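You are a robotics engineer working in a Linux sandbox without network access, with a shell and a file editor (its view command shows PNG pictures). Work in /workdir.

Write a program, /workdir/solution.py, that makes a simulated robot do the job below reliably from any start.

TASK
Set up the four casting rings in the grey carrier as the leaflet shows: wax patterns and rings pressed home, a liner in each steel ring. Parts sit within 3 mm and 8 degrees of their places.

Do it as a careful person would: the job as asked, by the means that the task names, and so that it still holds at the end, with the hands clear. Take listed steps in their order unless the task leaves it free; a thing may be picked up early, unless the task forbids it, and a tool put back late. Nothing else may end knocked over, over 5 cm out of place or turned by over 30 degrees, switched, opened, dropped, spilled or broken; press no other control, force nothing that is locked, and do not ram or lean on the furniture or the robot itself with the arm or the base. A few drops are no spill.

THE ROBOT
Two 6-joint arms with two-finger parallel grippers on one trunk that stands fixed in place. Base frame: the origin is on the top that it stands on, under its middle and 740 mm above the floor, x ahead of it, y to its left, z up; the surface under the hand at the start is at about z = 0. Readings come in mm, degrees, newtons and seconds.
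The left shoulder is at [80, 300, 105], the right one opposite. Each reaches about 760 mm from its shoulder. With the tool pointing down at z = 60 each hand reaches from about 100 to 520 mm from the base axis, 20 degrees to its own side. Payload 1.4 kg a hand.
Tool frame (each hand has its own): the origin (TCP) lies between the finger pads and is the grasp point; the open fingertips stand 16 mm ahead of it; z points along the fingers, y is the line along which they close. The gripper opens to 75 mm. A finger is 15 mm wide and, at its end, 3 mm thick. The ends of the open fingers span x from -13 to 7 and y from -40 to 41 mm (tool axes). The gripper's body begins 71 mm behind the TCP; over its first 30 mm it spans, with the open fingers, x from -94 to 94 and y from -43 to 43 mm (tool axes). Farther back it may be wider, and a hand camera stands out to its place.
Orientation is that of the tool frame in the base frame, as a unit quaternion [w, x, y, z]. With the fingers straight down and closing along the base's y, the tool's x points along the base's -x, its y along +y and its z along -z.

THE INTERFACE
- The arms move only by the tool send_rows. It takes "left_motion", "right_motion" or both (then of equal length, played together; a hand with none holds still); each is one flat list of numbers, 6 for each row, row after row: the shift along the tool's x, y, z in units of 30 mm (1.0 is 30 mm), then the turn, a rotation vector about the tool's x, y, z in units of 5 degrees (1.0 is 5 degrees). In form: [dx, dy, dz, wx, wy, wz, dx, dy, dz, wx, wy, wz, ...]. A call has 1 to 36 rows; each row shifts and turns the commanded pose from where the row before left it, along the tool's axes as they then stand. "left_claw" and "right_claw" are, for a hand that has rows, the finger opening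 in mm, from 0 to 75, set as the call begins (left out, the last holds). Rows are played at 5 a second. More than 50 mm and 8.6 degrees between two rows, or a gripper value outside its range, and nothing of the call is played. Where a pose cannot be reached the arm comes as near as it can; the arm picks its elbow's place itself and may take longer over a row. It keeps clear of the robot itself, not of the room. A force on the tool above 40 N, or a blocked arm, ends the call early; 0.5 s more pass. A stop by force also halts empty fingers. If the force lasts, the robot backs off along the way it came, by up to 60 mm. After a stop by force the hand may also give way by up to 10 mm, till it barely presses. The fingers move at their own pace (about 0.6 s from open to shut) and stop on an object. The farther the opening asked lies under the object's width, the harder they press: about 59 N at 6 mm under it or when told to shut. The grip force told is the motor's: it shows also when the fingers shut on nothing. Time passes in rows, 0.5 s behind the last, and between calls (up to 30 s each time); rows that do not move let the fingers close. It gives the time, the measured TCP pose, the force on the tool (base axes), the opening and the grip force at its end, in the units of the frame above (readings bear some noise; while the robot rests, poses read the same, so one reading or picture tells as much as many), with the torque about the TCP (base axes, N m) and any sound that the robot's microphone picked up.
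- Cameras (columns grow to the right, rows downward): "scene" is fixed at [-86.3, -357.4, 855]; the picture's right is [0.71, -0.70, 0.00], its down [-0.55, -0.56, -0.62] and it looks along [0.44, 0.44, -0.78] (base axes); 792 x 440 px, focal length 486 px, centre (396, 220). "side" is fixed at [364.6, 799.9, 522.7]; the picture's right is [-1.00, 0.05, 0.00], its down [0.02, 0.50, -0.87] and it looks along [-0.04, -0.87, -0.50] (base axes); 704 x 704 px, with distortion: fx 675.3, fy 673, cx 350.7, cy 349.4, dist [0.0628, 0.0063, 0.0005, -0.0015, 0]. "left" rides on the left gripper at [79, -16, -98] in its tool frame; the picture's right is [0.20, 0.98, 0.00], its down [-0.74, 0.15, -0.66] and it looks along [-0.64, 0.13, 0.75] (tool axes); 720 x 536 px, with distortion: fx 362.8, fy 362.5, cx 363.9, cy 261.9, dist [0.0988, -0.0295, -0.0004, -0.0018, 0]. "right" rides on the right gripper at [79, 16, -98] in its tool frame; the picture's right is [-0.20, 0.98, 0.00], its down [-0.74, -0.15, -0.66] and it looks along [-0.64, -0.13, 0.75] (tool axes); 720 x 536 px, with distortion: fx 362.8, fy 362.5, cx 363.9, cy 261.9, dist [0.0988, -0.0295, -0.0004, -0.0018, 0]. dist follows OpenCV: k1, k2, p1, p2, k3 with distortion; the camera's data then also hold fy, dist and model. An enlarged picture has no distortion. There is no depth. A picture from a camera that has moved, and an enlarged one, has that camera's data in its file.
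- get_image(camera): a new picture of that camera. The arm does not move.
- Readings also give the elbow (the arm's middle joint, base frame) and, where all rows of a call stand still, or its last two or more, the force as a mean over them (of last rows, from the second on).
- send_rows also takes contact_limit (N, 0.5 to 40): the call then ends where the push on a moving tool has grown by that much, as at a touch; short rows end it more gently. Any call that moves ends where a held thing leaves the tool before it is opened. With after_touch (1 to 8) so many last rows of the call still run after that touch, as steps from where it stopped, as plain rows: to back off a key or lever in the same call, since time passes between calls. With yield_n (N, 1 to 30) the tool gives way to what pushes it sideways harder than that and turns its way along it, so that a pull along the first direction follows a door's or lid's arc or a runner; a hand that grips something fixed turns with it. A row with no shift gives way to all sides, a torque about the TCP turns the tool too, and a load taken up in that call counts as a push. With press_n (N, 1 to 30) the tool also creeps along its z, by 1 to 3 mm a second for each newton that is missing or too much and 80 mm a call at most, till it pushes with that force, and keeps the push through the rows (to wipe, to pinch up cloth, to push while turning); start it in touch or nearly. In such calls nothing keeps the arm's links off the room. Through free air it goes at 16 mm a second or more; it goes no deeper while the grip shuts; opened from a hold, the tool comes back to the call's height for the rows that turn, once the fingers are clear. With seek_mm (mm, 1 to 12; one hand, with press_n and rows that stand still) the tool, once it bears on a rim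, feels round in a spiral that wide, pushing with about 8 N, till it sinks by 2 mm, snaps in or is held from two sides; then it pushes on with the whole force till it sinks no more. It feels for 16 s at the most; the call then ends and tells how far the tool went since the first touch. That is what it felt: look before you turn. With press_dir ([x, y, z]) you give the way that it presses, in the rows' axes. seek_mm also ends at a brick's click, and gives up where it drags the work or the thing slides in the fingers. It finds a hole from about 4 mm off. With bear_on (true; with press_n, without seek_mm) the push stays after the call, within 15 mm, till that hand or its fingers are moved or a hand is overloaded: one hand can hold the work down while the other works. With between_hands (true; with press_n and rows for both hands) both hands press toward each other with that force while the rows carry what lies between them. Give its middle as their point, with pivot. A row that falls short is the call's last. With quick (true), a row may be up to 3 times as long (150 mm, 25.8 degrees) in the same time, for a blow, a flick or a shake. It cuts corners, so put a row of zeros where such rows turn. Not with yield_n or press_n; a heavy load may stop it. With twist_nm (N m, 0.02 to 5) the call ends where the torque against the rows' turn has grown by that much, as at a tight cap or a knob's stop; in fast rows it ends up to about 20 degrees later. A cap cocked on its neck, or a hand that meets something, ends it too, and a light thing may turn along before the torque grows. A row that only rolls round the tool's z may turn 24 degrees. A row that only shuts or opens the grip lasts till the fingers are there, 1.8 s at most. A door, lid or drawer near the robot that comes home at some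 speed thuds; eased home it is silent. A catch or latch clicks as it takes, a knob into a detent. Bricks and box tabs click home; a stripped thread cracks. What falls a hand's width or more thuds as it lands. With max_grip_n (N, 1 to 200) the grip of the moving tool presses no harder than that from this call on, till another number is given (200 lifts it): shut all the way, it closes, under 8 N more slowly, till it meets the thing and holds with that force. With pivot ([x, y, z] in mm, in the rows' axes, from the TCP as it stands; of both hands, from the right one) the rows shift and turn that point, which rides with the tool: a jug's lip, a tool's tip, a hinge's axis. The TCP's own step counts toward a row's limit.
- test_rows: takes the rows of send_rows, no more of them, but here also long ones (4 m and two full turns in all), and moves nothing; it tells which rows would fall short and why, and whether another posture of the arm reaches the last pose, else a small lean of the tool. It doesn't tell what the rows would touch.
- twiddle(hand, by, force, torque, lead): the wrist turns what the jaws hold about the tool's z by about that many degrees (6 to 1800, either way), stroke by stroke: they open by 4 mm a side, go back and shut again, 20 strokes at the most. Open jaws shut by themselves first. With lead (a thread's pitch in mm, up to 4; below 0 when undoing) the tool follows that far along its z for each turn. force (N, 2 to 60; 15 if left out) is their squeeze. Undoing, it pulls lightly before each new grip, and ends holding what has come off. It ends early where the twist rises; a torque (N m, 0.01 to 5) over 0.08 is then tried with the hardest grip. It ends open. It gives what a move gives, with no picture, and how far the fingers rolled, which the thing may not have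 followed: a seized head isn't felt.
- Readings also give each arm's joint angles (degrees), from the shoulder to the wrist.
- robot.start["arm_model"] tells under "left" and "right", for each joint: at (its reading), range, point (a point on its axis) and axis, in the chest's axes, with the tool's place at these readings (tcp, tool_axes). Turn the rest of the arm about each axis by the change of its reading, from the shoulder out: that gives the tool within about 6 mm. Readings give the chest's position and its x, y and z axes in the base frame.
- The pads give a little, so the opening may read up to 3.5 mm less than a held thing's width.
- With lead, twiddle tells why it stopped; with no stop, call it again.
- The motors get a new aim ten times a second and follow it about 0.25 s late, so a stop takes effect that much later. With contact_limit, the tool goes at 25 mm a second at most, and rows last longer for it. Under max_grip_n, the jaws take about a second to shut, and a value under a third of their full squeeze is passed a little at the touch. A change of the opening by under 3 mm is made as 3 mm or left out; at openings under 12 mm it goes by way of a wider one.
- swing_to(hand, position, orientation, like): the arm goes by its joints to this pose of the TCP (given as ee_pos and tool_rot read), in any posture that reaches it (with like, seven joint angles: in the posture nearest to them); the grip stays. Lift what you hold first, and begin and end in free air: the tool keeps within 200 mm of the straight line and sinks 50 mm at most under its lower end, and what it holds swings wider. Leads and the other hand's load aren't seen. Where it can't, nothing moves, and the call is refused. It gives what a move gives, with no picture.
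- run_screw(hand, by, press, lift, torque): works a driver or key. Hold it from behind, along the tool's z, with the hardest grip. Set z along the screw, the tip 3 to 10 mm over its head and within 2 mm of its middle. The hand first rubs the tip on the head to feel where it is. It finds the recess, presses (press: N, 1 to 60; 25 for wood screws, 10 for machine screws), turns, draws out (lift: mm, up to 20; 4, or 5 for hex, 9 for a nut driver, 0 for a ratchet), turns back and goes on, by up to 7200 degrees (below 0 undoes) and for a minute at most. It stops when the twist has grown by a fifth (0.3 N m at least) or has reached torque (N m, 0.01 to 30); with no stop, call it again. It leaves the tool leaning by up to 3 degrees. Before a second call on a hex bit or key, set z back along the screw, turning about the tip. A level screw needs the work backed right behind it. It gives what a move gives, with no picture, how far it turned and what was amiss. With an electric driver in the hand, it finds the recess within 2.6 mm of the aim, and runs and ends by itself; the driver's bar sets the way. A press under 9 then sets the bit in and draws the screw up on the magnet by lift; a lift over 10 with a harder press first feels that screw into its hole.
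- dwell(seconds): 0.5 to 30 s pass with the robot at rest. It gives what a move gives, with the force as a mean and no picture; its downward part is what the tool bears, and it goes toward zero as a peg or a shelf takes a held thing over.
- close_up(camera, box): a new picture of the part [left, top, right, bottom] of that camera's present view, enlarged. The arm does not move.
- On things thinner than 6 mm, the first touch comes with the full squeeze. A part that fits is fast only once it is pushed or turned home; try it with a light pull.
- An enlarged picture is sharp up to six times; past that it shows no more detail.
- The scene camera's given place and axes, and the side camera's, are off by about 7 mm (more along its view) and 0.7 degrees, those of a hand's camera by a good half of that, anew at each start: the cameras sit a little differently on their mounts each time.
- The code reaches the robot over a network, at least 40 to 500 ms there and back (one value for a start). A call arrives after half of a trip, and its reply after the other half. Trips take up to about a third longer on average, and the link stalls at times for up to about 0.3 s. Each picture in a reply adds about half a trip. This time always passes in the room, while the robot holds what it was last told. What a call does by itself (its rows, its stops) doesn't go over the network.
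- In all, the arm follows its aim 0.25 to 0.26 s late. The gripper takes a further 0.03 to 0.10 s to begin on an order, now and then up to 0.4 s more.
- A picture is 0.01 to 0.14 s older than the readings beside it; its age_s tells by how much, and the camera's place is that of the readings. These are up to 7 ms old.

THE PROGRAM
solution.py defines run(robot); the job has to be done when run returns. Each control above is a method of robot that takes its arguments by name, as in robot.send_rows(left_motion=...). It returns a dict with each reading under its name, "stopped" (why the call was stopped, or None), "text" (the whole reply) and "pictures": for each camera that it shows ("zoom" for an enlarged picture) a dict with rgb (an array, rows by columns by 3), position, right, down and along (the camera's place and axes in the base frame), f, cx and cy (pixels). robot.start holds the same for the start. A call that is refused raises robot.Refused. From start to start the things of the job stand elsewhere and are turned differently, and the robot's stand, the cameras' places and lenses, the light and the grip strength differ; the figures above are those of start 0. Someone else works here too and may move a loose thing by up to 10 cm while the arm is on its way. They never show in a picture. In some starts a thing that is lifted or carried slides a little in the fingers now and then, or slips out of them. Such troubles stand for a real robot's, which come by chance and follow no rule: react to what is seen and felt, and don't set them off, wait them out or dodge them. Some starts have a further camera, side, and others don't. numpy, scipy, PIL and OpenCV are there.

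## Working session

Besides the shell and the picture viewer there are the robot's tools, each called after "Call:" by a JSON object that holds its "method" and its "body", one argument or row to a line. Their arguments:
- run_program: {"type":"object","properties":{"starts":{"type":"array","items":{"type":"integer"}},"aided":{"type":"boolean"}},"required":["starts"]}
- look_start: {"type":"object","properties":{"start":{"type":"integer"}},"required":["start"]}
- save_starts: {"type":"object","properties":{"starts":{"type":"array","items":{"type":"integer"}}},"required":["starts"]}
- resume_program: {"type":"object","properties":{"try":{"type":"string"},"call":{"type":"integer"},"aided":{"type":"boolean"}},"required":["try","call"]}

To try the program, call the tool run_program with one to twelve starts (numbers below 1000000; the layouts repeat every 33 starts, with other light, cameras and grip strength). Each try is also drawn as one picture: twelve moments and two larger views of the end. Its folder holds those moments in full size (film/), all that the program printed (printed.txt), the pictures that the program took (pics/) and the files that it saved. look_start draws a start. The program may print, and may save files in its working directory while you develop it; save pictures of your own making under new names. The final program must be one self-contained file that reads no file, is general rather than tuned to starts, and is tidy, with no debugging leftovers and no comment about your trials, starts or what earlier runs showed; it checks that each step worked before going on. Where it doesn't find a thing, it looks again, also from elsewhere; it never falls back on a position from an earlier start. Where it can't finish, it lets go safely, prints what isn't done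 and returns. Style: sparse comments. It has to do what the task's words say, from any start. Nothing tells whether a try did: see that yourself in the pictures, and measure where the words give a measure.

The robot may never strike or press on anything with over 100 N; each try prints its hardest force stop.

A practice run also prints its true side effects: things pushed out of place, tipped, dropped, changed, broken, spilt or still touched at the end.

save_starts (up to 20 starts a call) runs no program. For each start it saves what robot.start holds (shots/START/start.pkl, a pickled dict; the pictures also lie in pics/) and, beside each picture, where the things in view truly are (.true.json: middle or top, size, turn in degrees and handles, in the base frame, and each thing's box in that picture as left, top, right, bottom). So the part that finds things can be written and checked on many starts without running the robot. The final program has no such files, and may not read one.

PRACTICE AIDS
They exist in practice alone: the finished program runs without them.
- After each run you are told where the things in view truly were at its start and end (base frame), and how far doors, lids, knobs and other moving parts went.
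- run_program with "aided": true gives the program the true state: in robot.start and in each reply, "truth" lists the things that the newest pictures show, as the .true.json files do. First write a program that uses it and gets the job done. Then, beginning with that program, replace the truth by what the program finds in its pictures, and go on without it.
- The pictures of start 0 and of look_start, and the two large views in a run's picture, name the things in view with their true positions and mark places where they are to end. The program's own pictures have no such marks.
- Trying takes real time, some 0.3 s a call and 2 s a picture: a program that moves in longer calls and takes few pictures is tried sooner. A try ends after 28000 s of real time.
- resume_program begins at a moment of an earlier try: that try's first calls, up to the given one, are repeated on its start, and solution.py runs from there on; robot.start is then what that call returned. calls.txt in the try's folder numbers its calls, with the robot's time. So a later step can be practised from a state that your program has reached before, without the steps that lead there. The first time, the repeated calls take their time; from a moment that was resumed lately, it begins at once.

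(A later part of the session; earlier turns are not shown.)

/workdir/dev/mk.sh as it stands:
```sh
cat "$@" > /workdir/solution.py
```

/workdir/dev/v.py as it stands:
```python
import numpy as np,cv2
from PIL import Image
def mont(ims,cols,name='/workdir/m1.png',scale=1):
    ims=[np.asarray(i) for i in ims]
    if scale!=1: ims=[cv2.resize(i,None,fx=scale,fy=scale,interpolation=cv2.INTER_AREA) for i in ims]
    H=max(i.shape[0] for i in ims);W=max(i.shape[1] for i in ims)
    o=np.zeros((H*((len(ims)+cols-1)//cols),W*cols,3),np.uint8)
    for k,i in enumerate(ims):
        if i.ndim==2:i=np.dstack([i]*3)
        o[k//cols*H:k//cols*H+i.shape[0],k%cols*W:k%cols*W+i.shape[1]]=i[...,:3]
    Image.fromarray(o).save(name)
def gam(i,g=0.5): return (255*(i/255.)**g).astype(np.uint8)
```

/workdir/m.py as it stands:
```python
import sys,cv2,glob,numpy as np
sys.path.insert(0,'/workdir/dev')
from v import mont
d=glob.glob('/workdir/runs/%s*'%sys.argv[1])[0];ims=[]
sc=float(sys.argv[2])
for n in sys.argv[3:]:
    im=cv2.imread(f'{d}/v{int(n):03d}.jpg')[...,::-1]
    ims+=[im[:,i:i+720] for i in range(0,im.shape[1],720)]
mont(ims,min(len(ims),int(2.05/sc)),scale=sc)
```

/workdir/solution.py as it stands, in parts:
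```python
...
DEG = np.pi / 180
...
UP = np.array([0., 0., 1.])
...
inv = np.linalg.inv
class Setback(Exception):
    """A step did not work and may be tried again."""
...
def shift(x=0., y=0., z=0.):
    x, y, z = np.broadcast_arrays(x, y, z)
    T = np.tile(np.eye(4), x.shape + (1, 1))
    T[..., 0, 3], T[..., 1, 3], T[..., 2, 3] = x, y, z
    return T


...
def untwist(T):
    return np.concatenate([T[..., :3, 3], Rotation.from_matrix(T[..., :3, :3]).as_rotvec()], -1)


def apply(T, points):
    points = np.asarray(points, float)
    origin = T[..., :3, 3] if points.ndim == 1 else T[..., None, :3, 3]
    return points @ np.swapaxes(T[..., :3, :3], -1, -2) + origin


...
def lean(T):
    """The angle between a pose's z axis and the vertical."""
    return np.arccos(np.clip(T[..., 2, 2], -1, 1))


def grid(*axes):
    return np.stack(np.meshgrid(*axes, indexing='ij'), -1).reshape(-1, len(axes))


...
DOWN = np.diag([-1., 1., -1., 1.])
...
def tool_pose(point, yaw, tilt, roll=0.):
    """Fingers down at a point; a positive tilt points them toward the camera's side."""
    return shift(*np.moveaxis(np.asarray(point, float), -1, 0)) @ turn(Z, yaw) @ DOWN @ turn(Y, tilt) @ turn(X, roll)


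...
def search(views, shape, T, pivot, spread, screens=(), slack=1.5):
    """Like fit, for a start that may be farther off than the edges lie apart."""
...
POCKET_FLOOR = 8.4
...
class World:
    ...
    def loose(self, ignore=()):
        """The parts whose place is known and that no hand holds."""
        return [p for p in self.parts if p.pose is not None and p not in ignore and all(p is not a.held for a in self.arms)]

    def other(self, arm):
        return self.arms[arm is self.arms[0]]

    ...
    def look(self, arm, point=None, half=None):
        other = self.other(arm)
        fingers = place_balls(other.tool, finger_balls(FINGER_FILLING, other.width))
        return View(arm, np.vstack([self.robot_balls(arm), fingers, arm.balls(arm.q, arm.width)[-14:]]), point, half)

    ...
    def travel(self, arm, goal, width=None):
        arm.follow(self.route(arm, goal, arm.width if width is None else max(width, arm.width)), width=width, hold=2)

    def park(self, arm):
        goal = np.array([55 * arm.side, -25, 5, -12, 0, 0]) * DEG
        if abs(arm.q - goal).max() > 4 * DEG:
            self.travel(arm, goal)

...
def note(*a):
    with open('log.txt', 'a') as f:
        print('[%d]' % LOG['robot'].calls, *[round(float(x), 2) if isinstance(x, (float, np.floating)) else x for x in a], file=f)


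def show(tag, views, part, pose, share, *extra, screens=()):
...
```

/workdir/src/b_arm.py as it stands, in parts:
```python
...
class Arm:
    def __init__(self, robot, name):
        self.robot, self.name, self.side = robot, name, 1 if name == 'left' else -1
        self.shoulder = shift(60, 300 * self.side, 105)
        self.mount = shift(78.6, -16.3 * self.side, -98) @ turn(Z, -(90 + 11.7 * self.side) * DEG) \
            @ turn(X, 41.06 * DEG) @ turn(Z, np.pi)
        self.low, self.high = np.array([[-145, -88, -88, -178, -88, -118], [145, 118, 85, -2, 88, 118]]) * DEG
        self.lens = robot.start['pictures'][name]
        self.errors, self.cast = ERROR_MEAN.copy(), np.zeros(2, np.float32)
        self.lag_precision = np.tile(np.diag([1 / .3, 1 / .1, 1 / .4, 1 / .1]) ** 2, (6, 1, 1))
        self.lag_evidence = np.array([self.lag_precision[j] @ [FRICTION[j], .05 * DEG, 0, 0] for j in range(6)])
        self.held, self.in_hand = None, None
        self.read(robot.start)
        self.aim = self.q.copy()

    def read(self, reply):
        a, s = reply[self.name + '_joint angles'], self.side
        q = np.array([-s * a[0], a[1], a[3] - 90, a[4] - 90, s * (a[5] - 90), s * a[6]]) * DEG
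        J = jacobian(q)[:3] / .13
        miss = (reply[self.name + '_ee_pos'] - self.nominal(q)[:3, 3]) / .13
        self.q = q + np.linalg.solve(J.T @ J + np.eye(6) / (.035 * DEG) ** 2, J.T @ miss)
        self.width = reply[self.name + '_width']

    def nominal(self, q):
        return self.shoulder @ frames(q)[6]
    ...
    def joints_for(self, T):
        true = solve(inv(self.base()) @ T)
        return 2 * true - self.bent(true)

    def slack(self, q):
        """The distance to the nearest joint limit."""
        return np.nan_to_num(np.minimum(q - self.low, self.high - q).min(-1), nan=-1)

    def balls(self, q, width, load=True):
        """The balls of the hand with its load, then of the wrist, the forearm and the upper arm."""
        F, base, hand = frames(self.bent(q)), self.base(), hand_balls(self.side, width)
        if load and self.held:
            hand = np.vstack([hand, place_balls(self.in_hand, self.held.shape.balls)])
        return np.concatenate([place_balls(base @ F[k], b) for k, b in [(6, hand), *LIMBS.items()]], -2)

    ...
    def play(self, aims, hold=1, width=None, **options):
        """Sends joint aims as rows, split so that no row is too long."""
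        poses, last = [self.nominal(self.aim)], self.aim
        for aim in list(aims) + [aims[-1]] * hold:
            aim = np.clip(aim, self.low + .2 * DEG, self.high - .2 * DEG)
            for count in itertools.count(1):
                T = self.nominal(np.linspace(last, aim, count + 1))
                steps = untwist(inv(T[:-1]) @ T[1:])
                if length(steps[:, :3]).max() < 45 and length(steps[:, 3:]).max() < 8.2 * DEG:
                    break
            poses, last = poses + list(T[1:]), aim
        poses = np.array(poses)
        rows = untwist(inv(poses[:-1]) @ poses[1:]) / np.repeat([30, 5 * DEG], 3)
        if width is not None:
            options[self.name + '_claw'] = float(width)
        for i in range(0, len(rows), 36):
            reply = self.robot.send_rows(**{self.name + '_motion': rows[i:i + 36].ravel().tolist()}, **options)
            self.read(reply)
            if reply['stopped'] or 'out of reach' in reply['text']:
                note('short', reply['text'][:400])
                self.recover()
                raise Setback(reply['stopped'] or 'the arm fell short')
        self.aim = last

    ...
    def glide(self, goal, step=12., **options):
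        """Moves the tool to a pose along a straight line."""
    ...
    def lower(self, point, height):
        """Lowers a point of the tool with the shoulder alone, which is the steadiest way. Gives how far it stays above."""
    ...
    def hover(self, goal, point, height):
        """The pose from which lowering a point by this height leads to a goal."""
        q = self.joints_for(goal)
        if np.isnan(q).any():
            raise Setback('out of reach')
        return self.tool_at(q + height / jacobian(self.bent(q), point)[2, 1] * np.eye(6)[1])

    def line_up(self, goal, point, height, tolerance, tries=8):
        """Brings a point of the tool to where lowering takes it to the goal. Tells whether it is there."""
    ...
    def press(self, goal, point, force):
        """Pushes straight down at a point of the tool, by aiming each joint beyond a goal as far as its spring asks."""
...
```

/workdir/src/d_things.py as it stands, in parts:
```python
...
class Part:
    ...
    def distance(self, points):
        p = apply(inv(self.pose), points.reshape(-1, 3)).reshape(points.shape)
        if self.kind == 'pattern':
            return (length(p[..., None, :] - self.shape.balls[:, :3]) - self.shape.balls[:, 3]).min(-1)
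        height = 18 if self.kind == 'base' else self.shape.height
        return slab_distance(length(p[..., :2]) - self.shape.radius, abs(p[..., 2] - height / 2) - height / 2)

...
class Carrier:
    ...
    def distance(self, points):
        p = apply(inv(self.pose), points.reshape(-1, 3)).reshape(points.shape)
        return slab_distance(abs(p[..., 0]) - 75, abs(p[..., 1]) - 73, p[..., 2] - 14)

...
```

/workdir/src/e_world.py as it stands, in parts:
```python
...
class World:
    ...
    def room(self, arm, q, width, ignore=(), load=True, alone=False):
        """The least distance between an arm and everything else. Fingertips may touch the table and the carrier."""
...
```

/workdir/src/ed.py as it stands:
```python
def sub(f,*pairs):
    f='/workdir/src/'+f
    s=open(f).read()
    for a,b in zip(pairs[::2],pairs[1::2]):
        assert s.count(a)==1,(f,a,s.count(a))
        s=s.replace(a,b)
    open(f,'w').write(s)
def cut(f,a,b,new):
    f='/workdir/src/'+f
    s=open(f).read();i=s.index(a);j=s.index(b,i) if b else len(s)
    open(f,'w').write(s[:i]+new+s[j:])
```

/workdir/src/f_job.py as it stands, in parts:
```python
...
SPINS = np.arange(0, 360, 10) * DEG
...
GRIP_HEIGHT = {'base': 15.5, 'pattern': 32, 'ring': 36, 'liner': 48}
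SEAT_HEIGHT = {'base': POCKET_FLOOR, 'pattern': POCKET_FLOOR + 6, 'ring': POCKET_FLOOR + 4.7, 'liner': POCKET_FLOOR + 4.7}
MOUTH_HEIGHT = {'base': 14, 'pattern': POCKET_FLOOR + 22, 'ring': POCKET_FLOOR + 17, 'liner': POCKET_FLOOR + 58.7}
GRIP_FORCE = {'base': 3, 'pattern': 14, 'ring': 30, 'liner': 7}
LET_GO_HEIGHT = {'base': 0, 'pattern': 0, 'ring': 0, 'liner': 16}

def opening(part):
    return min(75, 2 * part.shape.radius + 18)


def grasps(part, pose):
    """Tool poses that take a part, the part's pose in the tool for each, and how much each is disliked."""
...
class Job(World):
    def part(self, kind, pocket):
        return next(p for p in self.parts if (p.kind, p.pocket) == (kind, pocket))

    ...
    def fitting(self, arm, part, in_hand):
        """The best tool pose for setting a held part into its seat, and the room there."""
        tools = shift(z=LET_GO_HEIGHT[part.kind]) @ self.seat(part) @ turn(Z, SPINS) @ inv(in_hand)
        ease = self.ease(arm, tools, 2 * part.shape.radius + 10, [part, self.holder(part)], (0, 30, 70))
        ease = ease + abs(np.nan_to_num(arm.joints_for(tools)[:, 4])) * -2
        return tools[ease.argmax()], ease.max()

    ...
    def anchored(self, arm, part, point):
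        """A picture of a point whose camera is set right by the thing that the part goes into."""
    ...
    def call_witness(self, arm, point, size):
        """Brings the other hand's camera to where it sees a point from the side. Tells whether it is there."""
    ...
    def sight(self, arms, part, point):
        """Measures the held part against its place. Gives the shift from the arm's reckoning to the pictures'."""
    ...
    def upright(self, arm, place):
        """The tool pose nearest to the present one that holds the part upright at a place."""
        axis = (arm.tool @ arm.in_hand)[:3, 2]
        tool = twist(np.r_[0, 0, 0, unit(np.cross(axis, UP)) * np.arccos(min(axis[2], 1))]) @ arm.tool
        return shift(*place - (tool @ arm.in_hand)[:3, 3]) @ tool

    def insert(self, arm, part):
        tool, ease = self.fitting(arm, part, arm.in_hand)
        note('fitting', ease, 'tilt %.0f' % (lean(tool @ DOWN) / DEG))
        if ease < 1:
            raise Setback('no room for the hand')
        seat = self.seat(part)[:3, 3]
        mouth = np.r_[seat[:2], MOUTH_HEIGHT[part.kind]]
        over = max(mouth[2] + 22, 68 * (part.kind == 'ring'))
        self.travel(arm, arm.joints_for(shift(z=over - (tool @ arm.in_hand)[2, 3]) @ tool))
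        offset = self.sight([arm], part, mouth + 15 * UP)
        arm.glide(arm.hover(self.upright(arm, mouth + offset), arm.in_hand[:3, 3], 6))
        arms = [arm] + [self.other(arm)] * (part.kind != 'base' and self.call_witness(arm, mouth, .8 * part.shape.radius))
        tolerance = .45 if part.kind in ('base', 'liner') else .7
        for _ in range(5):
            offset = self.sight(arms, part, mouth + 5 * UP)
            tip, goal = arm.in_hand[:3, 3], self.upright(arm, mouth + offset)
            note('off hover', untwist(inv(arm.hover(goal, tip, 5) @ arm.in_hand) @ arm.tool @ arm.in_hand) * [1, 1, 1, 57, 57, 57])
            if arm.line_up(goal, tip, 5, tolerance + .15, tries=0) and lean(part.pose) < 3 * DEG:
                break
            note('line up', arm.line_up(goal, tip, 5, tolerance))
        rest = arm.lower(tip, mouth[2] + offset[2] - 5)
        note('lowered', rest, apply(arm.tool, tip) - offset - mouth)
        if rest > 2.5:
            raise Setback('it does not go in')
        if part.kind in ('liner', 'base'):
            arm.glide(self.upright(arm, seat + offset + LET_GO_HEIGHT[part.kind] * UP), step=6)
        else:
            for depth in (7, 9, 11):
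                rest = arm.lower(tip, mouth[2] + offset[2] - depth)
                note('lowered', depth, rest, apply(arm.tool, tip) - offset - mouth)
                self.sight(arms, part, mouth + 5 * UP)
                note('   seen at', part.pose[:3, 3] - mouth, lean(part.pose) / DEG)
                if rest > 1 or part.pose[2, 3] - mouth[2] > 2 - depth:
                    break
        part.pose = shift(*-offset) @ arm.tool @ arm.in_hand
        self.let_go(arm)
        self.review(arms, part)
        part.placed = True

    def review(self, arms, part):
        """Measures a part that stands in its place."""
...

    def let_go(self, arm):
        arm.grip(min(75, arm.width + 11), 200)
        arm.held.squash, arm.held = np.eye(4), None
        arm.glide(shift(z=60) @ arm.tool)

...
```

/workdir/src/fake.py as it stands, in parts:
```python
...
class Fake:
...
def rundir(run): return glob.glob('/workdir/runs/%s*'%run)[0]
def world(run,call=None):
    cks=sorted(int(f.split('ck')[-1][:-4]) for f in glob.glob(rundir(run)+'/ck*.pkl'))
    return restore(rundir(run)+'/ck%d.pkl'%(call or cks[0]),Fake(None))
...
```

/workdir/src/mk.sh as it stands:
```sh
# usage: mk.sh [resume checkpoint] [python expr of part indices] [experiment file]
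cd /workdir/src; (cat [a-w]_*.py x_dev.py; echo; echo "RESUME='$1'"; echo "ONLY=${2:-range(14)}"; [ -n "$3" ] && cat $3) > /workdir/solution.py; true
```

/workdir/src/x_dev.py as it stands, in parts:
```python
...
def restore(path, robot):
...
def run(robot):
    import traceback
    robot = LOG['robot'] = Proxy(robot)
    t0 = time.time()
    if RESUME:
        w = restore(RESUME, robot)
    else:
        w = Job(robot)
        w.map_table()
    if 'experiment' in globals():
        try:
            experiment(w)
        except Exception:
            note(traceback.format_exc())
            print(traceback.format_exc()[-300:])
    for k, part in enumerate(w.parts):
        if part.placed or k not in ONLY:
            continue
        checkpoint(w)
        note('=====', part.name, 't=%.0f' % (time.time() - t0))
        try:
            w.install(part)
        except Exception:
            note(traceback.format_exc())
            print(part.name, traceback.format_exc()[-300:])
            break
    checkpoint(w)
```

```bash
cd /workdir; cat > /tmp/e1.py <<'E'
exec(open('/workdir/src/ed.py').read())
sub('b_arm.py', '''        self.held, self.in_hand = None, None
''', '''        self.held, self.in_hand, self.snaps = None, None, 0
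''', '''        self.width = reply[self.name + '_width']
''', '''        self.width = reply[self.name + '_width']
        self.snaps += 'heard: snap' in reply.get('text', '')
''')
sub('f_job.py', "'pattern': POCKET_FLOOR + 6,", "'pattern': POCKET_FLOOR + 11.7,",
"LET_GO_HEIGHT = {'base': 0, 'pattern': 0, 'ring': 0, 'liner': 16}", "LET_GO_HEIGHT = {'base': 0, 'pattern': 3.5, 'ring': 3, 'liner': 16}")
cut('f_job.py', "    def insert(self, arm, part):", "    def let_go(self, arm):", '''    def insert(self, arm, part):
        tool, ease = self.fitting(arm, part, arm.in_hand)
        note('fitting', ease, 'tilt %.0f' % (lean(tool @ DOWN) / DEG))
        if ease < 1:
            raise Setback('no room for the hand')
        seat = self.seat(part)[:3, 3]
        mouth = np.r_[seat[:2], MOUTH_HEIGHT[part.kind]]
        over = max(mouth[2] + 22, 68 * (part.kind == 'ring'))
        self.travel(arm, arm.joints_for(shift(z=over - (tool @ arm.in_hand)[2, 3]) @ tool))
        offset = self.sight([arm], part, mouth + 15 * UP)
        if part.kind == 'ring':
            arm.glide(self.upright(arm, np.r_[seat[:2], over - 5] + offset))
        arm.glide(arm.hover(self.upright(arm, mouth + offset), arm.in_hand[:3, 3], 6))
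        arms = [arm] + [self.other(arm)] * (part.kind != 'base' and self.call_witness(arm, mouth, .8 * part.shape.radius))
        tolerance = .45 if part.kind in ('base', 'liner') else .7
        for _ in range(5):
            offset = self.sight(arms, part, mouth + 5 * UP)
            tip, goal = arm.in_hand[:3, 3], self.upright(arm, mouth + offset)
            note('off hover', untwist(inv(arm.hover(goal, tip, 5) @ arm.in_hand) @ arm.tool @ arm.in_hand) * [1, 1, 1, 57, 57, 57])
            if arm.line_up(goal, tip, 5, tolerance + .15, tries=0) and lean(part.pose) < 3 * DEG:
                break
            note('line up', arm.line_up(goal, tip, 5, tolerance))
        end = seat + offset + LET_GO_HEIGHT[part.kind] * UP
        rest = arm.lower(tip, end[2] if part.kind == 'pattern' else mouth[2] + offset[2] - 5)
        note('lowered', rest, apply(arm.tool, tip) - offset - mouth)
        if part.kind == 'liner':
            self.sight(arms, part, mouth + 5 * UP)
            note('   seen at', part.pose[:3, 3] - mouth, lean(part.pose) / DEG)
        if rest > 2.5:
            raise Setback('it does not go in')
        if part.kind != 'pattern':
            arm.glide(self.upright(arm, end), step=6)
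            note('at end', apply(arm.tool, tip) - end)
        part.pose = shift(*-offset) @ arm.tool @ arm.in_hand
        self.let_go(arm)
        self.review(arms, part)
        part.placed = True

    def review(self, arms, part):
        """Measures a part that stands in its place."""
        seat = self.seat(part)
        views = [self.anchored(arm, part, np.r_[seat[:2, 3], MOUTH_HEIGHT[part.kind] + 12]) for arm in arms]
        screens = self.loose([part]) + [self.carrier]
        pivot = shift(*seat[:2, 3], MOUTH_HEIGHT[part.kind] - 4)
        pose, share = max((search(views, part.shape, start, pivot, [.7, .7, 2, .04, .04, .001], screens, 1.)
                           for start in (seat, part.pose)), key=lambda pair: pair[1])
        show('review', views, part, pose, share, pose[:3, 3] - seat[:3, 3], lean(pose) / DEG, screens=screens)
        part.pose = pose
        return views[0].offset

    def press_home(self, part):
        """Presses a pattern down by its head with shut fingers, a ring by its rim with a fingertip on either side."""
        width = 0 if part.kind == 'pattern' else part.shape.solids[0, :2].sum() - 3
        yaws, tilts = grid(SPINS, [0, -12, 12, -25, 25]).T
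        tips = np.c_[1 - 4.5 * np.sign(tilts), 0 * tilts, 16 + 0 * tilts]
        top = apply(part.pose, part.shape.height * UP)
        tools = tool_pose(top, yaws, tilts * DEG) @ shift(*-tips.T)
        options = [(worth[k], k, arm) for arm in self.arms
                   for worth in [self.ease(arm, tools, width, [part], (-8, 25)) - abs(tilts) / 3
                                 - 2 * abs(np.nan_to_num(arm.joints_for(tools)[:, 5]))]
                   for k in [worth.argmax()]]
        worth, k, arm = max(options, key=lambda option: option[0])
        note('press plan', worth, arm.name, tilts[k])
        self.park(self.other(arm))
        self.travel(arm, arm.joints_for(shift(z=16) @ tools[k]), width)
        offset = self.review([arm], part)
        goal = shift(*apply(part.pose, part.shape.height * UP) + offset - top) @ tools[k]
        note('line up', arm.line_up(goal, tips[k], 4, .6))
        note('touch', arm.lower(tips[k], apply(goal, tips[k])[2] - 1), apply(arm.tool, tips[k]) - apply(goal, tips[k]))
        snaps = arm.snaps
        for force in (8, 15, 23, 32):
            z = apply(arm.tool, tips[k])[2] - apply(goal, tips[k])[2]
            arm.press(shift(z=z - 1.5) @ goal, tips[k], force)
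            note('pressed', force, apply(arm.tool, tips[k]) - apply(goal, tips[k]))
            if arm.snaps > snaps:
                break
        show('pressed', [self.look(arm, top, 45)], part, part.pose, 0)
        arm.glide(shift(z=40) @ arm.tool)
        self.review([arm], part)

''')
E
python3 /tmp/e1.py
sh src/mk.sh /workdir/runs/019_start0/ck259.pkl "range(14)"; python3 -c "import ast;ast.parse(open('/workdir/solution.py').read())"
```

```text
(no output)
```

Call:
{"method": "resume_program", "body": {
  "try": "019_start0",
  "call": 259
}}

```text
start 0: the program ran to its end; ended at 641 s after 60 calls; force stops 0; side effects: none; picture: runs/023_start0/film.png
truly, at the start (base frame, mm): ring carrier middle [255.0, 19.0, 7.0], turned -95.0 degrees; red sprue base middle [139.0, 183.0, 11.0], turned 15.0 degrees; small ring liner middle [411.0, -13.0, 25.0], turned -34.0 degrees; green sprue base middle [348.0, 161.0, 11.0], turned -32.0 degrees; yellow sprue base middle [270.0, 302.0, 11.0], turned 79.0 degrees; blue sprue base middle [249.0, 145.0, 11.0], turned -90.0 degrees; large ring liner middle [410.0, -181.0, 25.0], turned -113.0 degrees; red wax pattern middle [361.0, 310.0, 4.0], turned -158.0 degrees; small steel ring middle [183.0, -115.0, 17.0], turned -75.0 degrees; green wax pattern middle [554.0, 286.0, 4.0], turned 41.0 degrees; green silicone ring middle [385.0, -84.0, 20.0], turned 52.0 degrees; yellow wax pattern middle [409.0, 51.0, 6.0], turned -55.0 degrees; yellow silicone ring middle [207.0, -226.0, 27.0], turned -127.0 degrees; blue wax pattern middle [440.0, 285.0, 7.0], turned 82.0 degrees; large steel ring middle [403.0, -268.0, 27.0], turned -160.0 degrees; green post middle [442.0, -338.0, 53.0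], turned -90.0 degrees
truly, at the end (base frame, mm): ring carrier middle [255.0, 19.0, 7.0], turned -95.0 degrees; red sprue base middle [222.0, 59.0, 19.0], turned -41.0 degrees; small ring liner middle [411.0, -13.0, 25.0], turned -34.0 degrees; green sprue base middle [217.0, -15.0, 19.0], turned 159.0 degrees; yellow sprue base middle [292.0, 53.0, 21.0], turned 82.0 degrees; blue sprue base middle [286.0, -21.0, 19.0], turned -42.0 degrees; large ring liner middle [410.0, -181.0, 25.0], turned -113.0 degrees; red wax pattern middle [222.0, 59.0, 38.0], turned 116.0 degrees; small steel ring middle [183.0, -115.0, 17.0], turned -75.0 degrees; green wax pattern middle [554.0, 286.0, 4.0], turned 41.0 degrees; green silicone ring middle [385.0, -84.0, 20.0], turned 52.0 degrees; yellow wax pattern middle [409.0, 51.0, 6.0], turned -55.0 degrees; yellow silicone ring middle [207.0, -226.0, 27.0], turned -127.0 degrees; blue wax pattern middle [440.0, 285.0, 7.0], turned 82.0 degrees; large steel ring middle [403.0, -268.0, 27.0], turned -160.0 degrees; wax stand middle [424.0, 185.0, 9.0], turned -90.0 degrees
green wax pattern y", line 1658, in run
    w.install(part)
    ~~~~~~~~~^^^^^^
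  File "solution.py", line 1548, in install
    arm, tool, move = self.plan(part)
                      ~~~~~~~~~^^^^^^
  File "solution.py", line 1326, in plan
    raise Setback('no way to take it')
<run_path>.Setback: no way to take it
```

```bash
cd /workdir; grep -v anchor runs/023_start0/log.txt | head -40; cat > /tmp/t1.py <<'E'
exec(open('/workdir/src/fake.py').read())
w=world('023',None)
import os
print(sorted(os.listdir(rundir('023')))[:8])
w=restore(sorted(glob.glob(rundir('023')+'/ck*.pkl'))[-1],Fake(None))
part=w.parts[5]
print(part.pose, [l.pose for l in w.leaflets])
tools,holds,costs=grasps(part,part.pose)
for arm in w.arms:
    q=arm.joints_for(tools)
    for k in range(len(tools)):
        if not np.isnan(q[k]).any():
            b=arm.balls(q[k],opening(part),False)
            print(arm.name,k,'%.0f'%(lean(tools[k]@DOWN)/DEG),q[k]/DEG,'%.1f'%(arm.slack(q[k])/DEG),w.room(arm,q[k],opening(part),[part],False,True).round(1),[(th.distance(b[:,:3])-b[:,3]).min().round(1) for th in w.leaflets+[w.clutter]])
E
python3 /tmp/t1.py
```

```text
[259] ===== red wax pattern t=0
[265] #1 inspect share 0.78
[265] plan red wax pattern worth 19.9 left tilt 30 False
[267] #2 pregrasp share 0.87
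[274] grasp miss True [ 0.4 -0.3 -2.2  0.2 -1.3 -1.3] 2.02
[276] width 9.1 10.0
[278] #3 in hand share 0.86 [ 0.1  0.1  0.3 -1.  -0.   1.9]
[278] fitting 13.99 tilt 63
[280] #5 sight share 0.75 [-0.  -0.1  0.1 -0.  -0.   0.1]
[282] witness [-123.2 -140.2  114.1] 0.62
[284] #8 sight share 0.76 [ 1.2 -0.2 -1.  -0.2 -3.8  0.6]
[284] off hover [ 0.2 -0.7 -2.7  0.8 -3.6  0. ]
[287] line up True
[289] #11 sight share 0.70 [ 0.   0.   0.1 -0.2  0.1  0.3]
[289] off hover [ 0.1  1.7  0.9  1.6 -0.3 -0. ]
[290] line up True
[292] #14 sight share 0.74 [-0.1  0.1 -0.1  0.2 -0.1 -0.3]
[292] off hover [ 0.5  0.1  0.6  0.1 -0.3  0. ]
[293] lowered 0.06 [-1.   0.  -6.7]
[297] #17 review share 0.67 [-0.4 -0.2  1.2] 0.63
[297] press plan 14.9 left 0.0
[300] #19 review share 0.74 [-0.5 -0.1  0.9] 0.94
[305] line up True
[308] touch 1.32 [ 1.8 -2.8  0.3]
[309]    force [ 0.4 -0.1  7.3] [ 2.  -2.8  1.5]
[310] pressed 8 [ 2.1 -2.2  0.2]
[311] !! send_rows None ['heard: snap']
[311]    force [-0.7  0.1 12.6] [ 1.6 -1.9 -0.1]
[312] pressed 15 [ 1.6 -1.8 -0.9]
[313] #20 pressed share 0.00
[315] #22 review share 0.74 [-0.5  0.2  0.9] 0.69
[315] ===== green wax pattern t=103
[319] #23 inspect share 0.88
[319] plan green wax pattern worth -50.0 left tilt 0 False
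[319] Traceback (most recent call last):
  File "solution.py", line 1658, in run
    w.install(part)
    ~~~~~~~~~^^^^^^
  File "solution.py", line 1548, in install
    arm, tool, move = self.plan(part)
['calls.txt', 'ck259.pkl', 'ck315.pkl', 'ck319.pkl', 'film', 'film.png', 'log.txt', 'pics']
[[  0.12   0.74   0.66 549.04]
 [  0.03   0.66  -0.75 302.7 ]
 [ -0.99   0.11   0.05   3.07]
 [  0.     0.     0.     1.  ]] [array([[  1.,   0.,   0., 510.],
       [  0.,   1.,   0.,   8.],
       [  0.,   0.,   1.,   0.],
       [  0.,   0.,   0.,   1.]]), array([[   1.,    0.,    0.,  528.],
       [   0.,    1.,    0., -576.],
       [   0.,    0.,    1.,    0.],
       [   0.,    0.,    0.,    1.]])]
left 7 0 [  0.51  52.79 -37.01 -14.29   0.43 128.95] -11.0 -15.4 [np.float64(-15.4), np.float64(568.6), np.float64(62.1)]
```

```bash
cd /workdir; cat > /tmp/e1.py <<'E'
exec(open('/workdir/src/ed.py').read())
sub('f_job.py', "apply(goal, tips[k])[2] - 1), apply", "apply(goal, tips[k])[2] + .5), apply",
'''            z = apply(arm.tool, tips[k])[2] - apply(goal, tips[k])[2]
''', '''            z = min(apply(arm.tool, tips[k])[2] - apply(goal, tips[k])[2], 0)
''')
sub('x_dev.py', '''            print(part.name, traceback.format_exc()[-300:])
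            break''', '''            print(part.name, traceback.format_exc()[-100:])
            if any(a.held for a in w.arms):
                break''')
E
python3 /tmp/e1.py
sh src/mk.sh /workdir/runs/023_start0/ck319.pkl "[6,7,8,10,11,12,13]"; python3 -c "import ast;ast.parse(open('/workdir/solution.py').read())"
```

```text
(no output)
```

Call:
{"method": "resume_program", "body": {
  "try": "023_start0",
  "call": 319
}}

```text
start 0: the program ran to its end; ended at 1010 s after 201 calls; force stops 0; side effects: none; picture: runs/024_start0/film.png
truly, at the start (base frame, mm): ring carrier middle [255.0, 19.0, 7.0], turned -95.0 degrees; red sprue base middle [139.0, 183.0, 11.0], turned 15.0 degrees; small ring liner middle [411.0, -13.0, 25.0], turned -34.0 degrees; green sprue base middle [348.0, 161.0, 11.0], turned -32.0 degrees; yellow sprue base middle [270.0, 302.0, 11.0], turned 79.0 degrees; blue sprue base middle [249.0, 145.0, 11.0], turned -90.0 degrees; large ring liner middle [410.0, -181.0, 25.0], turned -113.0 degrees; red wax pattern middle [361.0, 310.0, 4.0], turned -158.0 degrees; small steel ring middle [183.0, -115.0, 17.0], turned -75.0 degrees; green wax pattern middle [554.0, 286.0, 4.0], turned 41.0 degrees; green silicone ring middle [385.0, -84.0, 20.0], turned 52.0 degrees; yellow wax pattern middle [409.0, 51.0, 6.0], turned -55.0 degrees; yellow silicone ring middle [207.0, -226.0, 27.0], turned -127.0 degrees; blue wax pattern middle [440.0, 285.0, 7.0], turned 82.0 degrees; large steel ring middle [403.0, -268.0, 27.0], turned -160.0 degrees; green post middle [442.0, -338.0, 53.0], turned -90.0 degrees
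truly, at the end (base frame, mm): ring carrier middle [255.0, 19.0, 7.0], turned -95.0 degrees; red sprue base middle [222.0, 59.0, 19.0], turned -41.0 degrees; small ring liner middle [126.0, -139.0, 15.0], turned -67.0 degrees; green sprue base middle [217.0, -15.0, 19.0], turned 159.0 degrees; yellow sprue base middle [292.0, 53.0, 19.0], turned 82.0 degrees; blue sprue base middle [285.0, -21.0, 19.0], turned -41.0 degrees; large ring liner middle [285.0, -20.0, 39.0], turned -77.0 degrees; red wax pattern middle [222.0, 59.0, 38.0], turned 116.0 degrees; small steel ring middle [182.0, -112.0, 17.0], turned 106.0 degrees; green wax pattern middle [554.0, 286.0, 4.0], turned 41.0 degrees; green silicone ring middle [385.0, -84.0, 20.0], turned 52.0 degrees; yellow wax pattern middle [290.0, 51.0, 39.0], turned -107.0 degrees; yellow silicone ring middle [207.0, -226.0, 27.0], turned -127.0 degrees; blue wax pattern middle [440.0, 285.0, 7.0], turned 82.0 degrees; large steel ring middle [285.0, -21.0, 41.0], turned -38.0 degrees; wax stand middle [424.0, 185.0, 9.0], turned -90.0 degrees
yellow wax pattern  1401, in anchored
    raise Setback('its place has moved')
<run_path>.Setback: its place has moved

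blue wax pattern y", line 1326, in plan
    raise Setback('no way to take it')
<run_path>.Setback: no way to take it

small steel ring 
    raise Setback(reply['stopped'] or 'the arm fell short')
<run_path>.Setback: the arm fell short

yellow silicone ring 
    raise Setback(reply['stopped'] or 'the arm fell short')
<run_path>.Setback: the arm fell short
```

```bash
cd /workdir; grep -v -e anchor -e '^  ' -e '^$' runs/024_start0/log.txt | cut -c1-420
```

```text
[319] ===== yellow wax pattern t=0
[323] #1 inspect share 0.65
[323] plan yellow wax pattern worth 3.5 left tilt 0 True
[325] #2 pregrasp share 0.58
[330] grasp miss True [-0.4 -0.5 -0.1  0.4  0.3  0.1] 0.07
[332] width 20.9 24.0
[334] #3 in hand share 0.81 [ 2.3  1.  -0.4 -0.9 -2.7 -2.3]
[339] set down 1.16
[345] #4 inspect share 0.88
[345] plan yellow wax pattern worth 20.9 left tilt 15 False
[347] #5 pregrasp share 0.71
[353] grasp miss True [ 0.1  0.1 -1.7 -0.3 -0.5 -1.1] 1.62
[355] width 21.1 24.0
[357] #6 in hand share 0.79 [-0.8  1.2  0.2 -0.9  0.1  1.1]
[357] fitting 14.85 tilt 62
[359] #8 sight share 0.70 [-0.3 -0.   0.6 -0.2 -0.1  0.4]
[361] witness [ -80.  -151.2  106.2] 0.56
[363] #11 sight share 0.72 [ 0.5 -0.1 -0.6  0.2  0.5 -0.4]
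[363] off hover [-1.6  1.   0.  -0.2  0.5  0. ]
[364] line up True
[366] #14 sight share 0.84 [-0.1 -0.1 -0.2 -0.2 -0.   0.5]
[366] off hover [-0.3  0.2 -2.1 -0.3  0.5  0. ]
[367] lowered 0.5 [-0.9 -0.2 -6.3]
[371] Traceback (most recent call last):
<run_path>.Setback: its place has moved
[371] ===== blue wax pattern t=81
[376] #17 inspect share 0.81
[376] plan blue wax pattern worth -50.0 left tilt 0 False
[376] Traceback (most recent call last):
<run_path>.Setback: no way to take it
[376] ===== small steel ring t=98
[381] #18 inspect share 0.73
[381] plan small steel ring worth 20.9 right tilt 34 False
[384] #19 pregrasp share 0.86
[385] short clock: 783.4
left_ee_pos: [175.4, 466.6, 255.3]
left_tool_rot: [0.241, -0.448, 0.851, 0.128]
left_ft_force: [1.7, 1.4, 1.4]
left_torque: [0.06, -0.08, -0.08]
left_width: 0.0
left_grip_force: 44.0
left_joint angles: [-55.1, -25.9, 0.0, 95.8, 78.5, 90.3, 0.3]
left_elbow: [6.0, 222.0, 342.9]
right_ee_pos: [179.8, -127.6, 69.2]
right_tool_rot: [-0.027, 0.952, 0.13, 0.275]
right_ft_force: [0.7, 0.3, 3.
[387] Traceback (most recent call last):
<run_path>.Setback: the arm fell short
[387] ===== yellow silicone ring t=122
[388] short clock: 788.4
left_ee_pos: [175.2, 466.5, 255.1]
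left_tool_rot: [0.24, -0.449, 0.851, 0.127]
left_ft_force: [1.6, 1.0, 0.6]
left_torque: [0.06, -0.06, -0.1]
left_width: 0.0
left_grip_force: 43.8
left_joint angles: [-55.2, -25.9, 0.0, 95.8, 78.5, 90.3, 0.3]
left_elbow: [6.0, 222.0, 342.9]
right_ee_pos: [190.6, -171.2, 75.7]
right_tool_rot: [-0.015, 0.987, 0.018, 0.156]
right_ft_force: [-1.4, 4.7, 1.
[390] Traceback (most recent call last):
<run_path>.Setback: the arm fell short
[390] ===== large steel ring t=127
[394] #20 inspect share 0.59
[394] plan large steel ring worth 18.0 right tilt 15 False
[396] #21 pregrasp share 0.69
[400] grasp miss True [-0.3 -0.3 -0.2 -0.  -0.5  0.8] 0.25
[402] width 49.1 50.0
[404] #22 in hand share 0.77 [-0.1 -0.  -0.5  0.2 -0.3 -0.1]
[404] fitting 14.98 tilt 16
[406] #24 sight share 0.86 [ 1.9  0.2  3.6 -0.2 -2.5 -0.3]
[409] witness [-31.9 220.1 144.2] 0.48
[411] #27 sight share 0.75 [ 0.2 -0.   0.8  0.1 -0.9 -0.5]
[411] off hover [ 0.5  1.8 -2.2 -0.4  0.4 -0. ]
[414] line up True
[416] #30 sight share 0.73 [-0.1 -0.1  0.3 -0.1  0.1  0. ]
[416] off hover [-1.3  0.1 -1.5 -0.8  0.8 -0. ]
[417] line up True
[419] #33 sight share 0.70 [ 0.   0.  -0.1 -0.  -0.1 -0.1]
[419] off hover [ 0.1  0.1 -0.2 -1.1  0.5 -0. ]
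[420] lowered -0.23 [-1.3  0.2 -5.2]
[421] at end [-0.9  0.3 -0.9]
[425] #36 review share 0.58 [-0.6 -0.2  2.3] 0.3
[425] press plan 10.96 right -12.0
[429] #38 review share 0.77 [-0.7 -0.4  2.2] 0.12
[430] line up True
[431] touch -0.04 [-0.9  0.7  0.5]
[432]    force [0.1 0.1 7.2] [-1.2  0.4  1.7]
[433] pressed 8 [-0.6  0.2  0.1]
[434]    force [ 0.7 -0.8 12.2] [-1.6  0.2  0.8]
[435] pressed 15 [-0.8  0.2  0.4]
[436] !! send_rows None ['heard: snap']
[436]    force [ 1.8  1.5 22. ] [-0.5 -0.5 -1.1]
[437] pressed 23 [-0.4  0.5 -0.6]
[438] #39 pressed share 0.00
[440] #41 review share 0.76 [-0.5 -0.4  0.8] 0.89
[440] ===== small ring liner t=234
[444] #42 inspect share 0.90
[444] plan small ring liner worth 18.0 right tilt 15 False
[446] #43 pregrasp share 0.97
[452] grasp miss True [ 1.4  1.7  1.9 -0.7  0.4 -2.1] -2.21
[454] width 28.7 29.4
[456] #44 in hand share 0.87 [-0.5 -0.2  1.5 -0.2  1.9  0.1]
[456] fitting 14.97 tilt 16
[458] #46 sight share 0.84 [-0.2 -0.2  1.  -0.2 -0.2  0.1]
[460] witness [-81.7 199.3 143.8] 0.59
[462] #49 sight share 0.83 [ 1.3  0.4 -1.7  0.5 -1.8 -0.4]
[462] off hover [-2.1 -0.8  2.5  0.1 -1.9 -0. ]
[465] line up True
[467] #52 sight share 0.92 [-0. -0.  0. -0.  0.  0.]
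[467] off hover [-0.2 -1.  -0.5 -0.4 -1.5 -0. ]
[475] line up False
[477] #55 sight share 0.69 [-0.3 -0.1  0.4 -0.  -0.4 -0.2]
[477] off hover [-0.1  0.1 -1.3 -0.1 -1.7 -0. ]
[477] line up True
[479] #58 sight share 0.83 [ 0.1  0.  -0.1 -0.   0.3  0. ]
[479] off hover [-0.6 -0.2 -1.1 -0.2 -1.5 -0. ]
[481] lowered -1.4 [-1.1 -2.2 -6.4]
[483] #61 sight share 0.66 [ 0.3  0.1 -0.4  0.   0.1 -0. ]
[483]    seen at [-1.5 -2.1 -6.3] 1.32
[484] at end [-2.7  0.1  1.9]
[488] #64 review share 0.35 [-2.1  0.1 17.2] 0.34
[488] ===== large ring liner t=306
[494] #65 inspect share 1.00
[494] plan large ring liner worth 18.0 right tilt 15 False
[496] #66 pregrasp share 0.97
[498] grasp miss True [ 0.5  0.5  1.2 -0.   0.1 -0.2] -1.31
[500] width 43.3 45.4
[502] #67 in hand share 0.86 [-0.3 -0.   1.2 -0.3 -0.3 -0.9]
[502] fitting 14.97 tilt 14
[504] #69 sight share 0.99 [-0.5 -0.2  1.7 -0.2  1.3  0.2]
[506] witness [143.7  53.2 148. ] 0.47
[508] #72 sight share 0.61 [ 0.5  0.2 -1.   1.2 -0.2  3.5]
[508] off hover [-0.4  0.2  2.1  0.  -0.2 -0. ]
[509] line up True
[511] #75 sight share 0.67 [-0.1  0.1  0.1 -0.2 -0.2 -0.9]
[511] off hover [-0.1  0.3 -1.3 -0.2 -0.3 -0. ]
[513] lowered -0.79 [-0.6 -0.2 -5.8]
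[515] #78 sight share 0.73 [-0.  -0.  -0.5 -0.3 -1.1 -1.2]
[515]    seen at [ 0.3  0.4 -5.3] 0.89
[516] at end [-1.6  1.6  0.8]
[520] #81 review share 0.75 [0.8 1.2 0.1] 0.94
```

```bash
cd /workdir; sed -n '384,391p' runs/024_start0/calls.txt | cut -c1-300; grep -A22 '^\[385\] short' runs/024_start0/log.txt | tail -14; python3 m.py 024 0.5 1 4 6 14 15 16 17 19 39 41 81
```

```text
384 782.1 s close_up
385 783.4 s send_rows
386 785.0 s send_rows
387 785.8 s swing_to
388 788.4 s send_rows
389 789.8 s send_rows
390 790.6 s swing_to
391 795.2 s send_rows
right_ee_pos: [179.8, -127.6, 69.2]
right_tool_rot: [-0.027, 0.952, 0.13, 0.275]
right_ft_force: [0.7, 0.3, 3.
[387] Traceback (most recent call last):
  File "solution.py", line 1658, in run
    w.install(part)
    ~~~~~~~~~^^^^^^
  File "solution.py", line 1554, in install
    self.pick(arm, part, tool)
    ~~~~~~~~~^^^^^^^^^^^^^^^^^
  File "solution.py", line 1368, in pick
    ok = arm.line_up(tool, PAD, 7, 1.)
  File "solution.py", line 381, in line_up
    self.glide(hover)
```

View /workdir/m1.png

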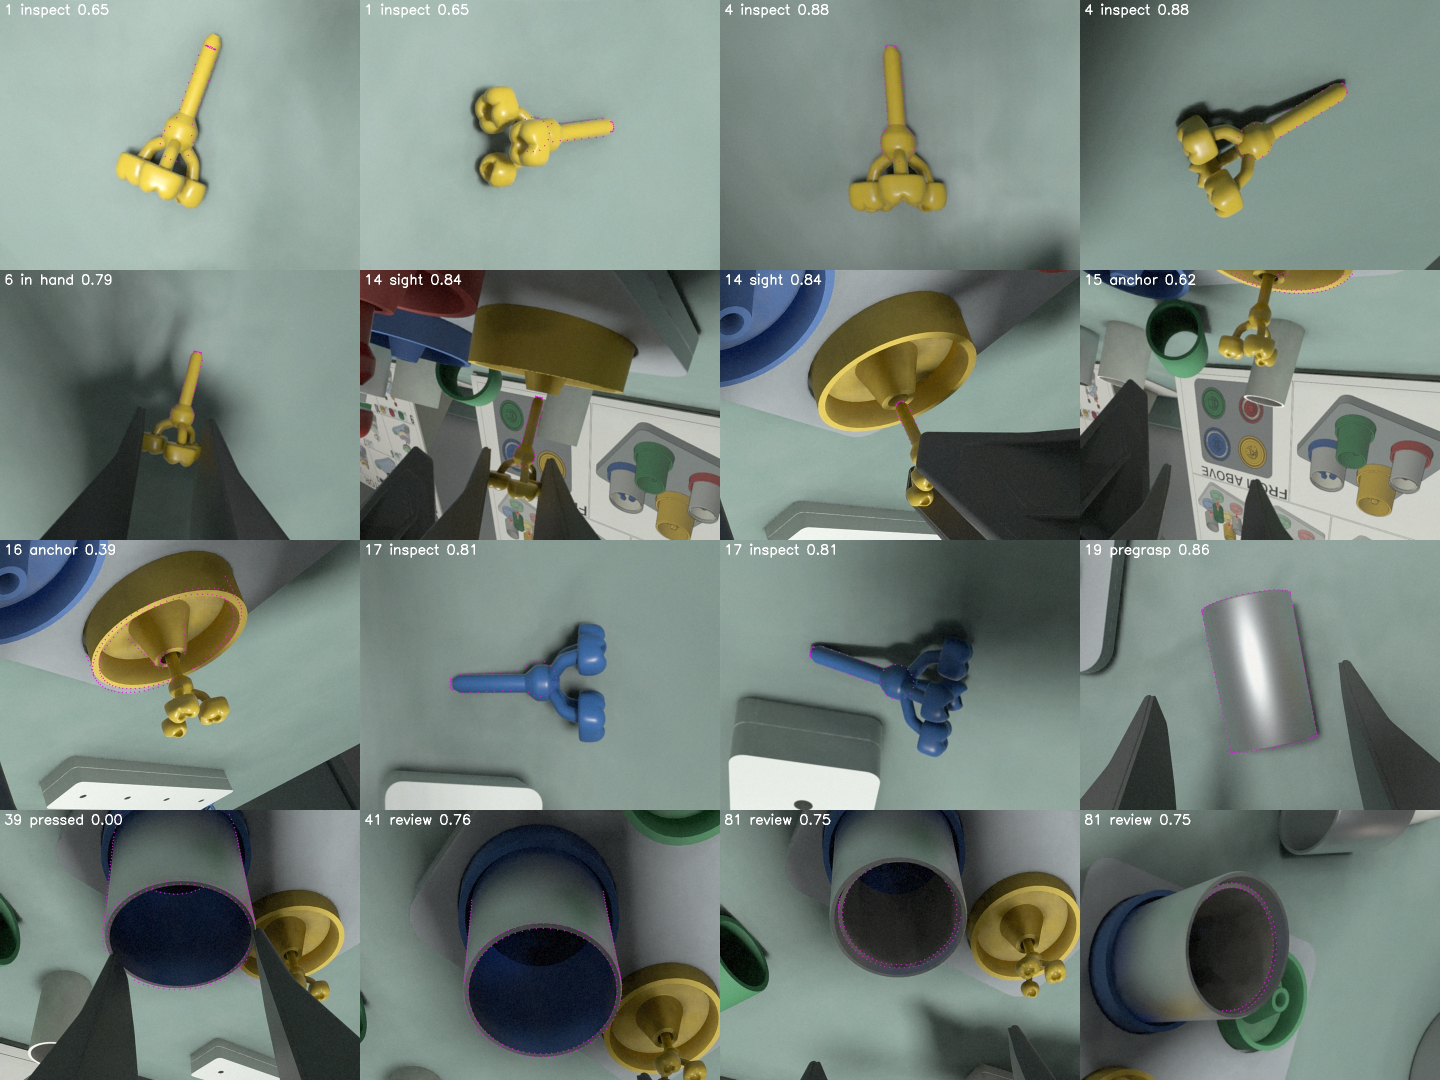

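```bash
cd /workdir; cat > /tmp/e1.py <<'E'
exec(open('/workdir/src/ed.py').read())
sub('b_arm.py', "note('short', reply['text'][:400])", "note('short', [l for l in reply['text'].split('\\n') if not l.startswith(('left_', 'right_', 'chest', 'clock'))], self.q / DEG, last / DEG)")
E
python3 /tmp/e1.py
sh src/mk.sh /workdir/runs/024_start0/ck376.pkl "[8,9,10]"; python3 -c "import ast;ast.parse(open('/workdir/solution.py').read())"
```

```text
(no output)
```

Call:
{"method": "resume_program", "body": {
  "try": "024_start0",
  "call": 376
}}

```text
start 0: the program ran to its end; ended at 960 s after 105 calls; force stops 0; side effects: none; picture: runs/025_start0/film.png
truly, at the start (base frame, mm): ring carrier middle [255.0, 19.0, 7.0], turned -95.0 degrees; red sprue base middle [139.0, 183.0, 11.0], turned 15.0 degrees; small ring liner middle [411.0, -13.0, 25.0], turned -34.0 degrees; green sprue base middle [348.0, 161.0, 11.0], turned -32.0 degrees; yellow sprue base middle [270.0, 302.0, 11.0], turned 79.0 degrees; blue sprue base middle [249.0, 145.0, 11.0], turned -90.0 degrees; large ring liner middle [410.0, -181.0, 25.0], turned -113.0 degrees; red wax pattern middle [361.0, 310.0, 4.0], turned -158.0 degrees; small steel ring middle [183.0, -115.0, 17.0], turned -75.0 degrees; green wax pattern middle [554.0, 286.0, 4.0], turned 41.0 degrees; green silicone ring middle [385.0, -84.0, 20.0], turned 52.0 degrees; yellow wax pattern middle [409.0, 51.0, 6.0], turned -55.0 degrees; yellow silicone ring middle [207.0, -226.0, 27.0], turned -127.0 degrees; blue wax pattern middle [440.0, 285.0, 7.0], turned 82.0 degrees; large steel ring middle [403.0, -268.0, 27.0], turned -160.0 degrees; green post middle [442.0, -338.0, 53.0], turned -90.0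 degrees
truly, at the end (base frame, mm): ring carrier middle [255.0, 19.0, 7.0], turned -95.0 degrees; red sprue base middle [222.0, 59.0, 19.0], turned -41.0 degrees; small ring liner middle [411.0, -13.0, 25.0], turned -34.0 degrees; green sprue base middle [217.0, -15.0, 19.0], turned 159.0 degrees; yellow sprue base middle [292.0, 52.0, 19.0], turned 82.0 degrees; blue sprue base middle [286.0, -21.0, 19.0], turned -42.0 degrees; large ring liner middle [410.0, -181.0, 25.0], turned -113.0 degrees; red wax pattern middle [222.0, 59.0, 38.0], turned 116.0 degrees; small steel ring middle [183.0, -115.0, 17.0], turned -75.0 degrees; green wax pattern middle [554.0, 286.0, 4.0], turned 41.0 degrees; green silicone ring middle [217.0, -15.0, 41.0], turned 153.0 degrees; yellow wax pattern middle [291.0, 51.0, 39.0], turned -112.0 degrees; yellow silicone ring middle [292.0, 52.0, 41.0], turned -71.0 degrees; blue wax pattern middle [440.0, 285.0, 7.0], turned 82.0 degrees; large steel ring middle [403.0, -268.0, 27.0], turned -160.0 degrees; wax stand middle [424.0, 185.0, 9.0], turned -90.0 degrees
small steel ring 
    raise Setback(reply['stopped'] or 'the arm fell short')
<run_path>.Setback: the arm fell short
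```

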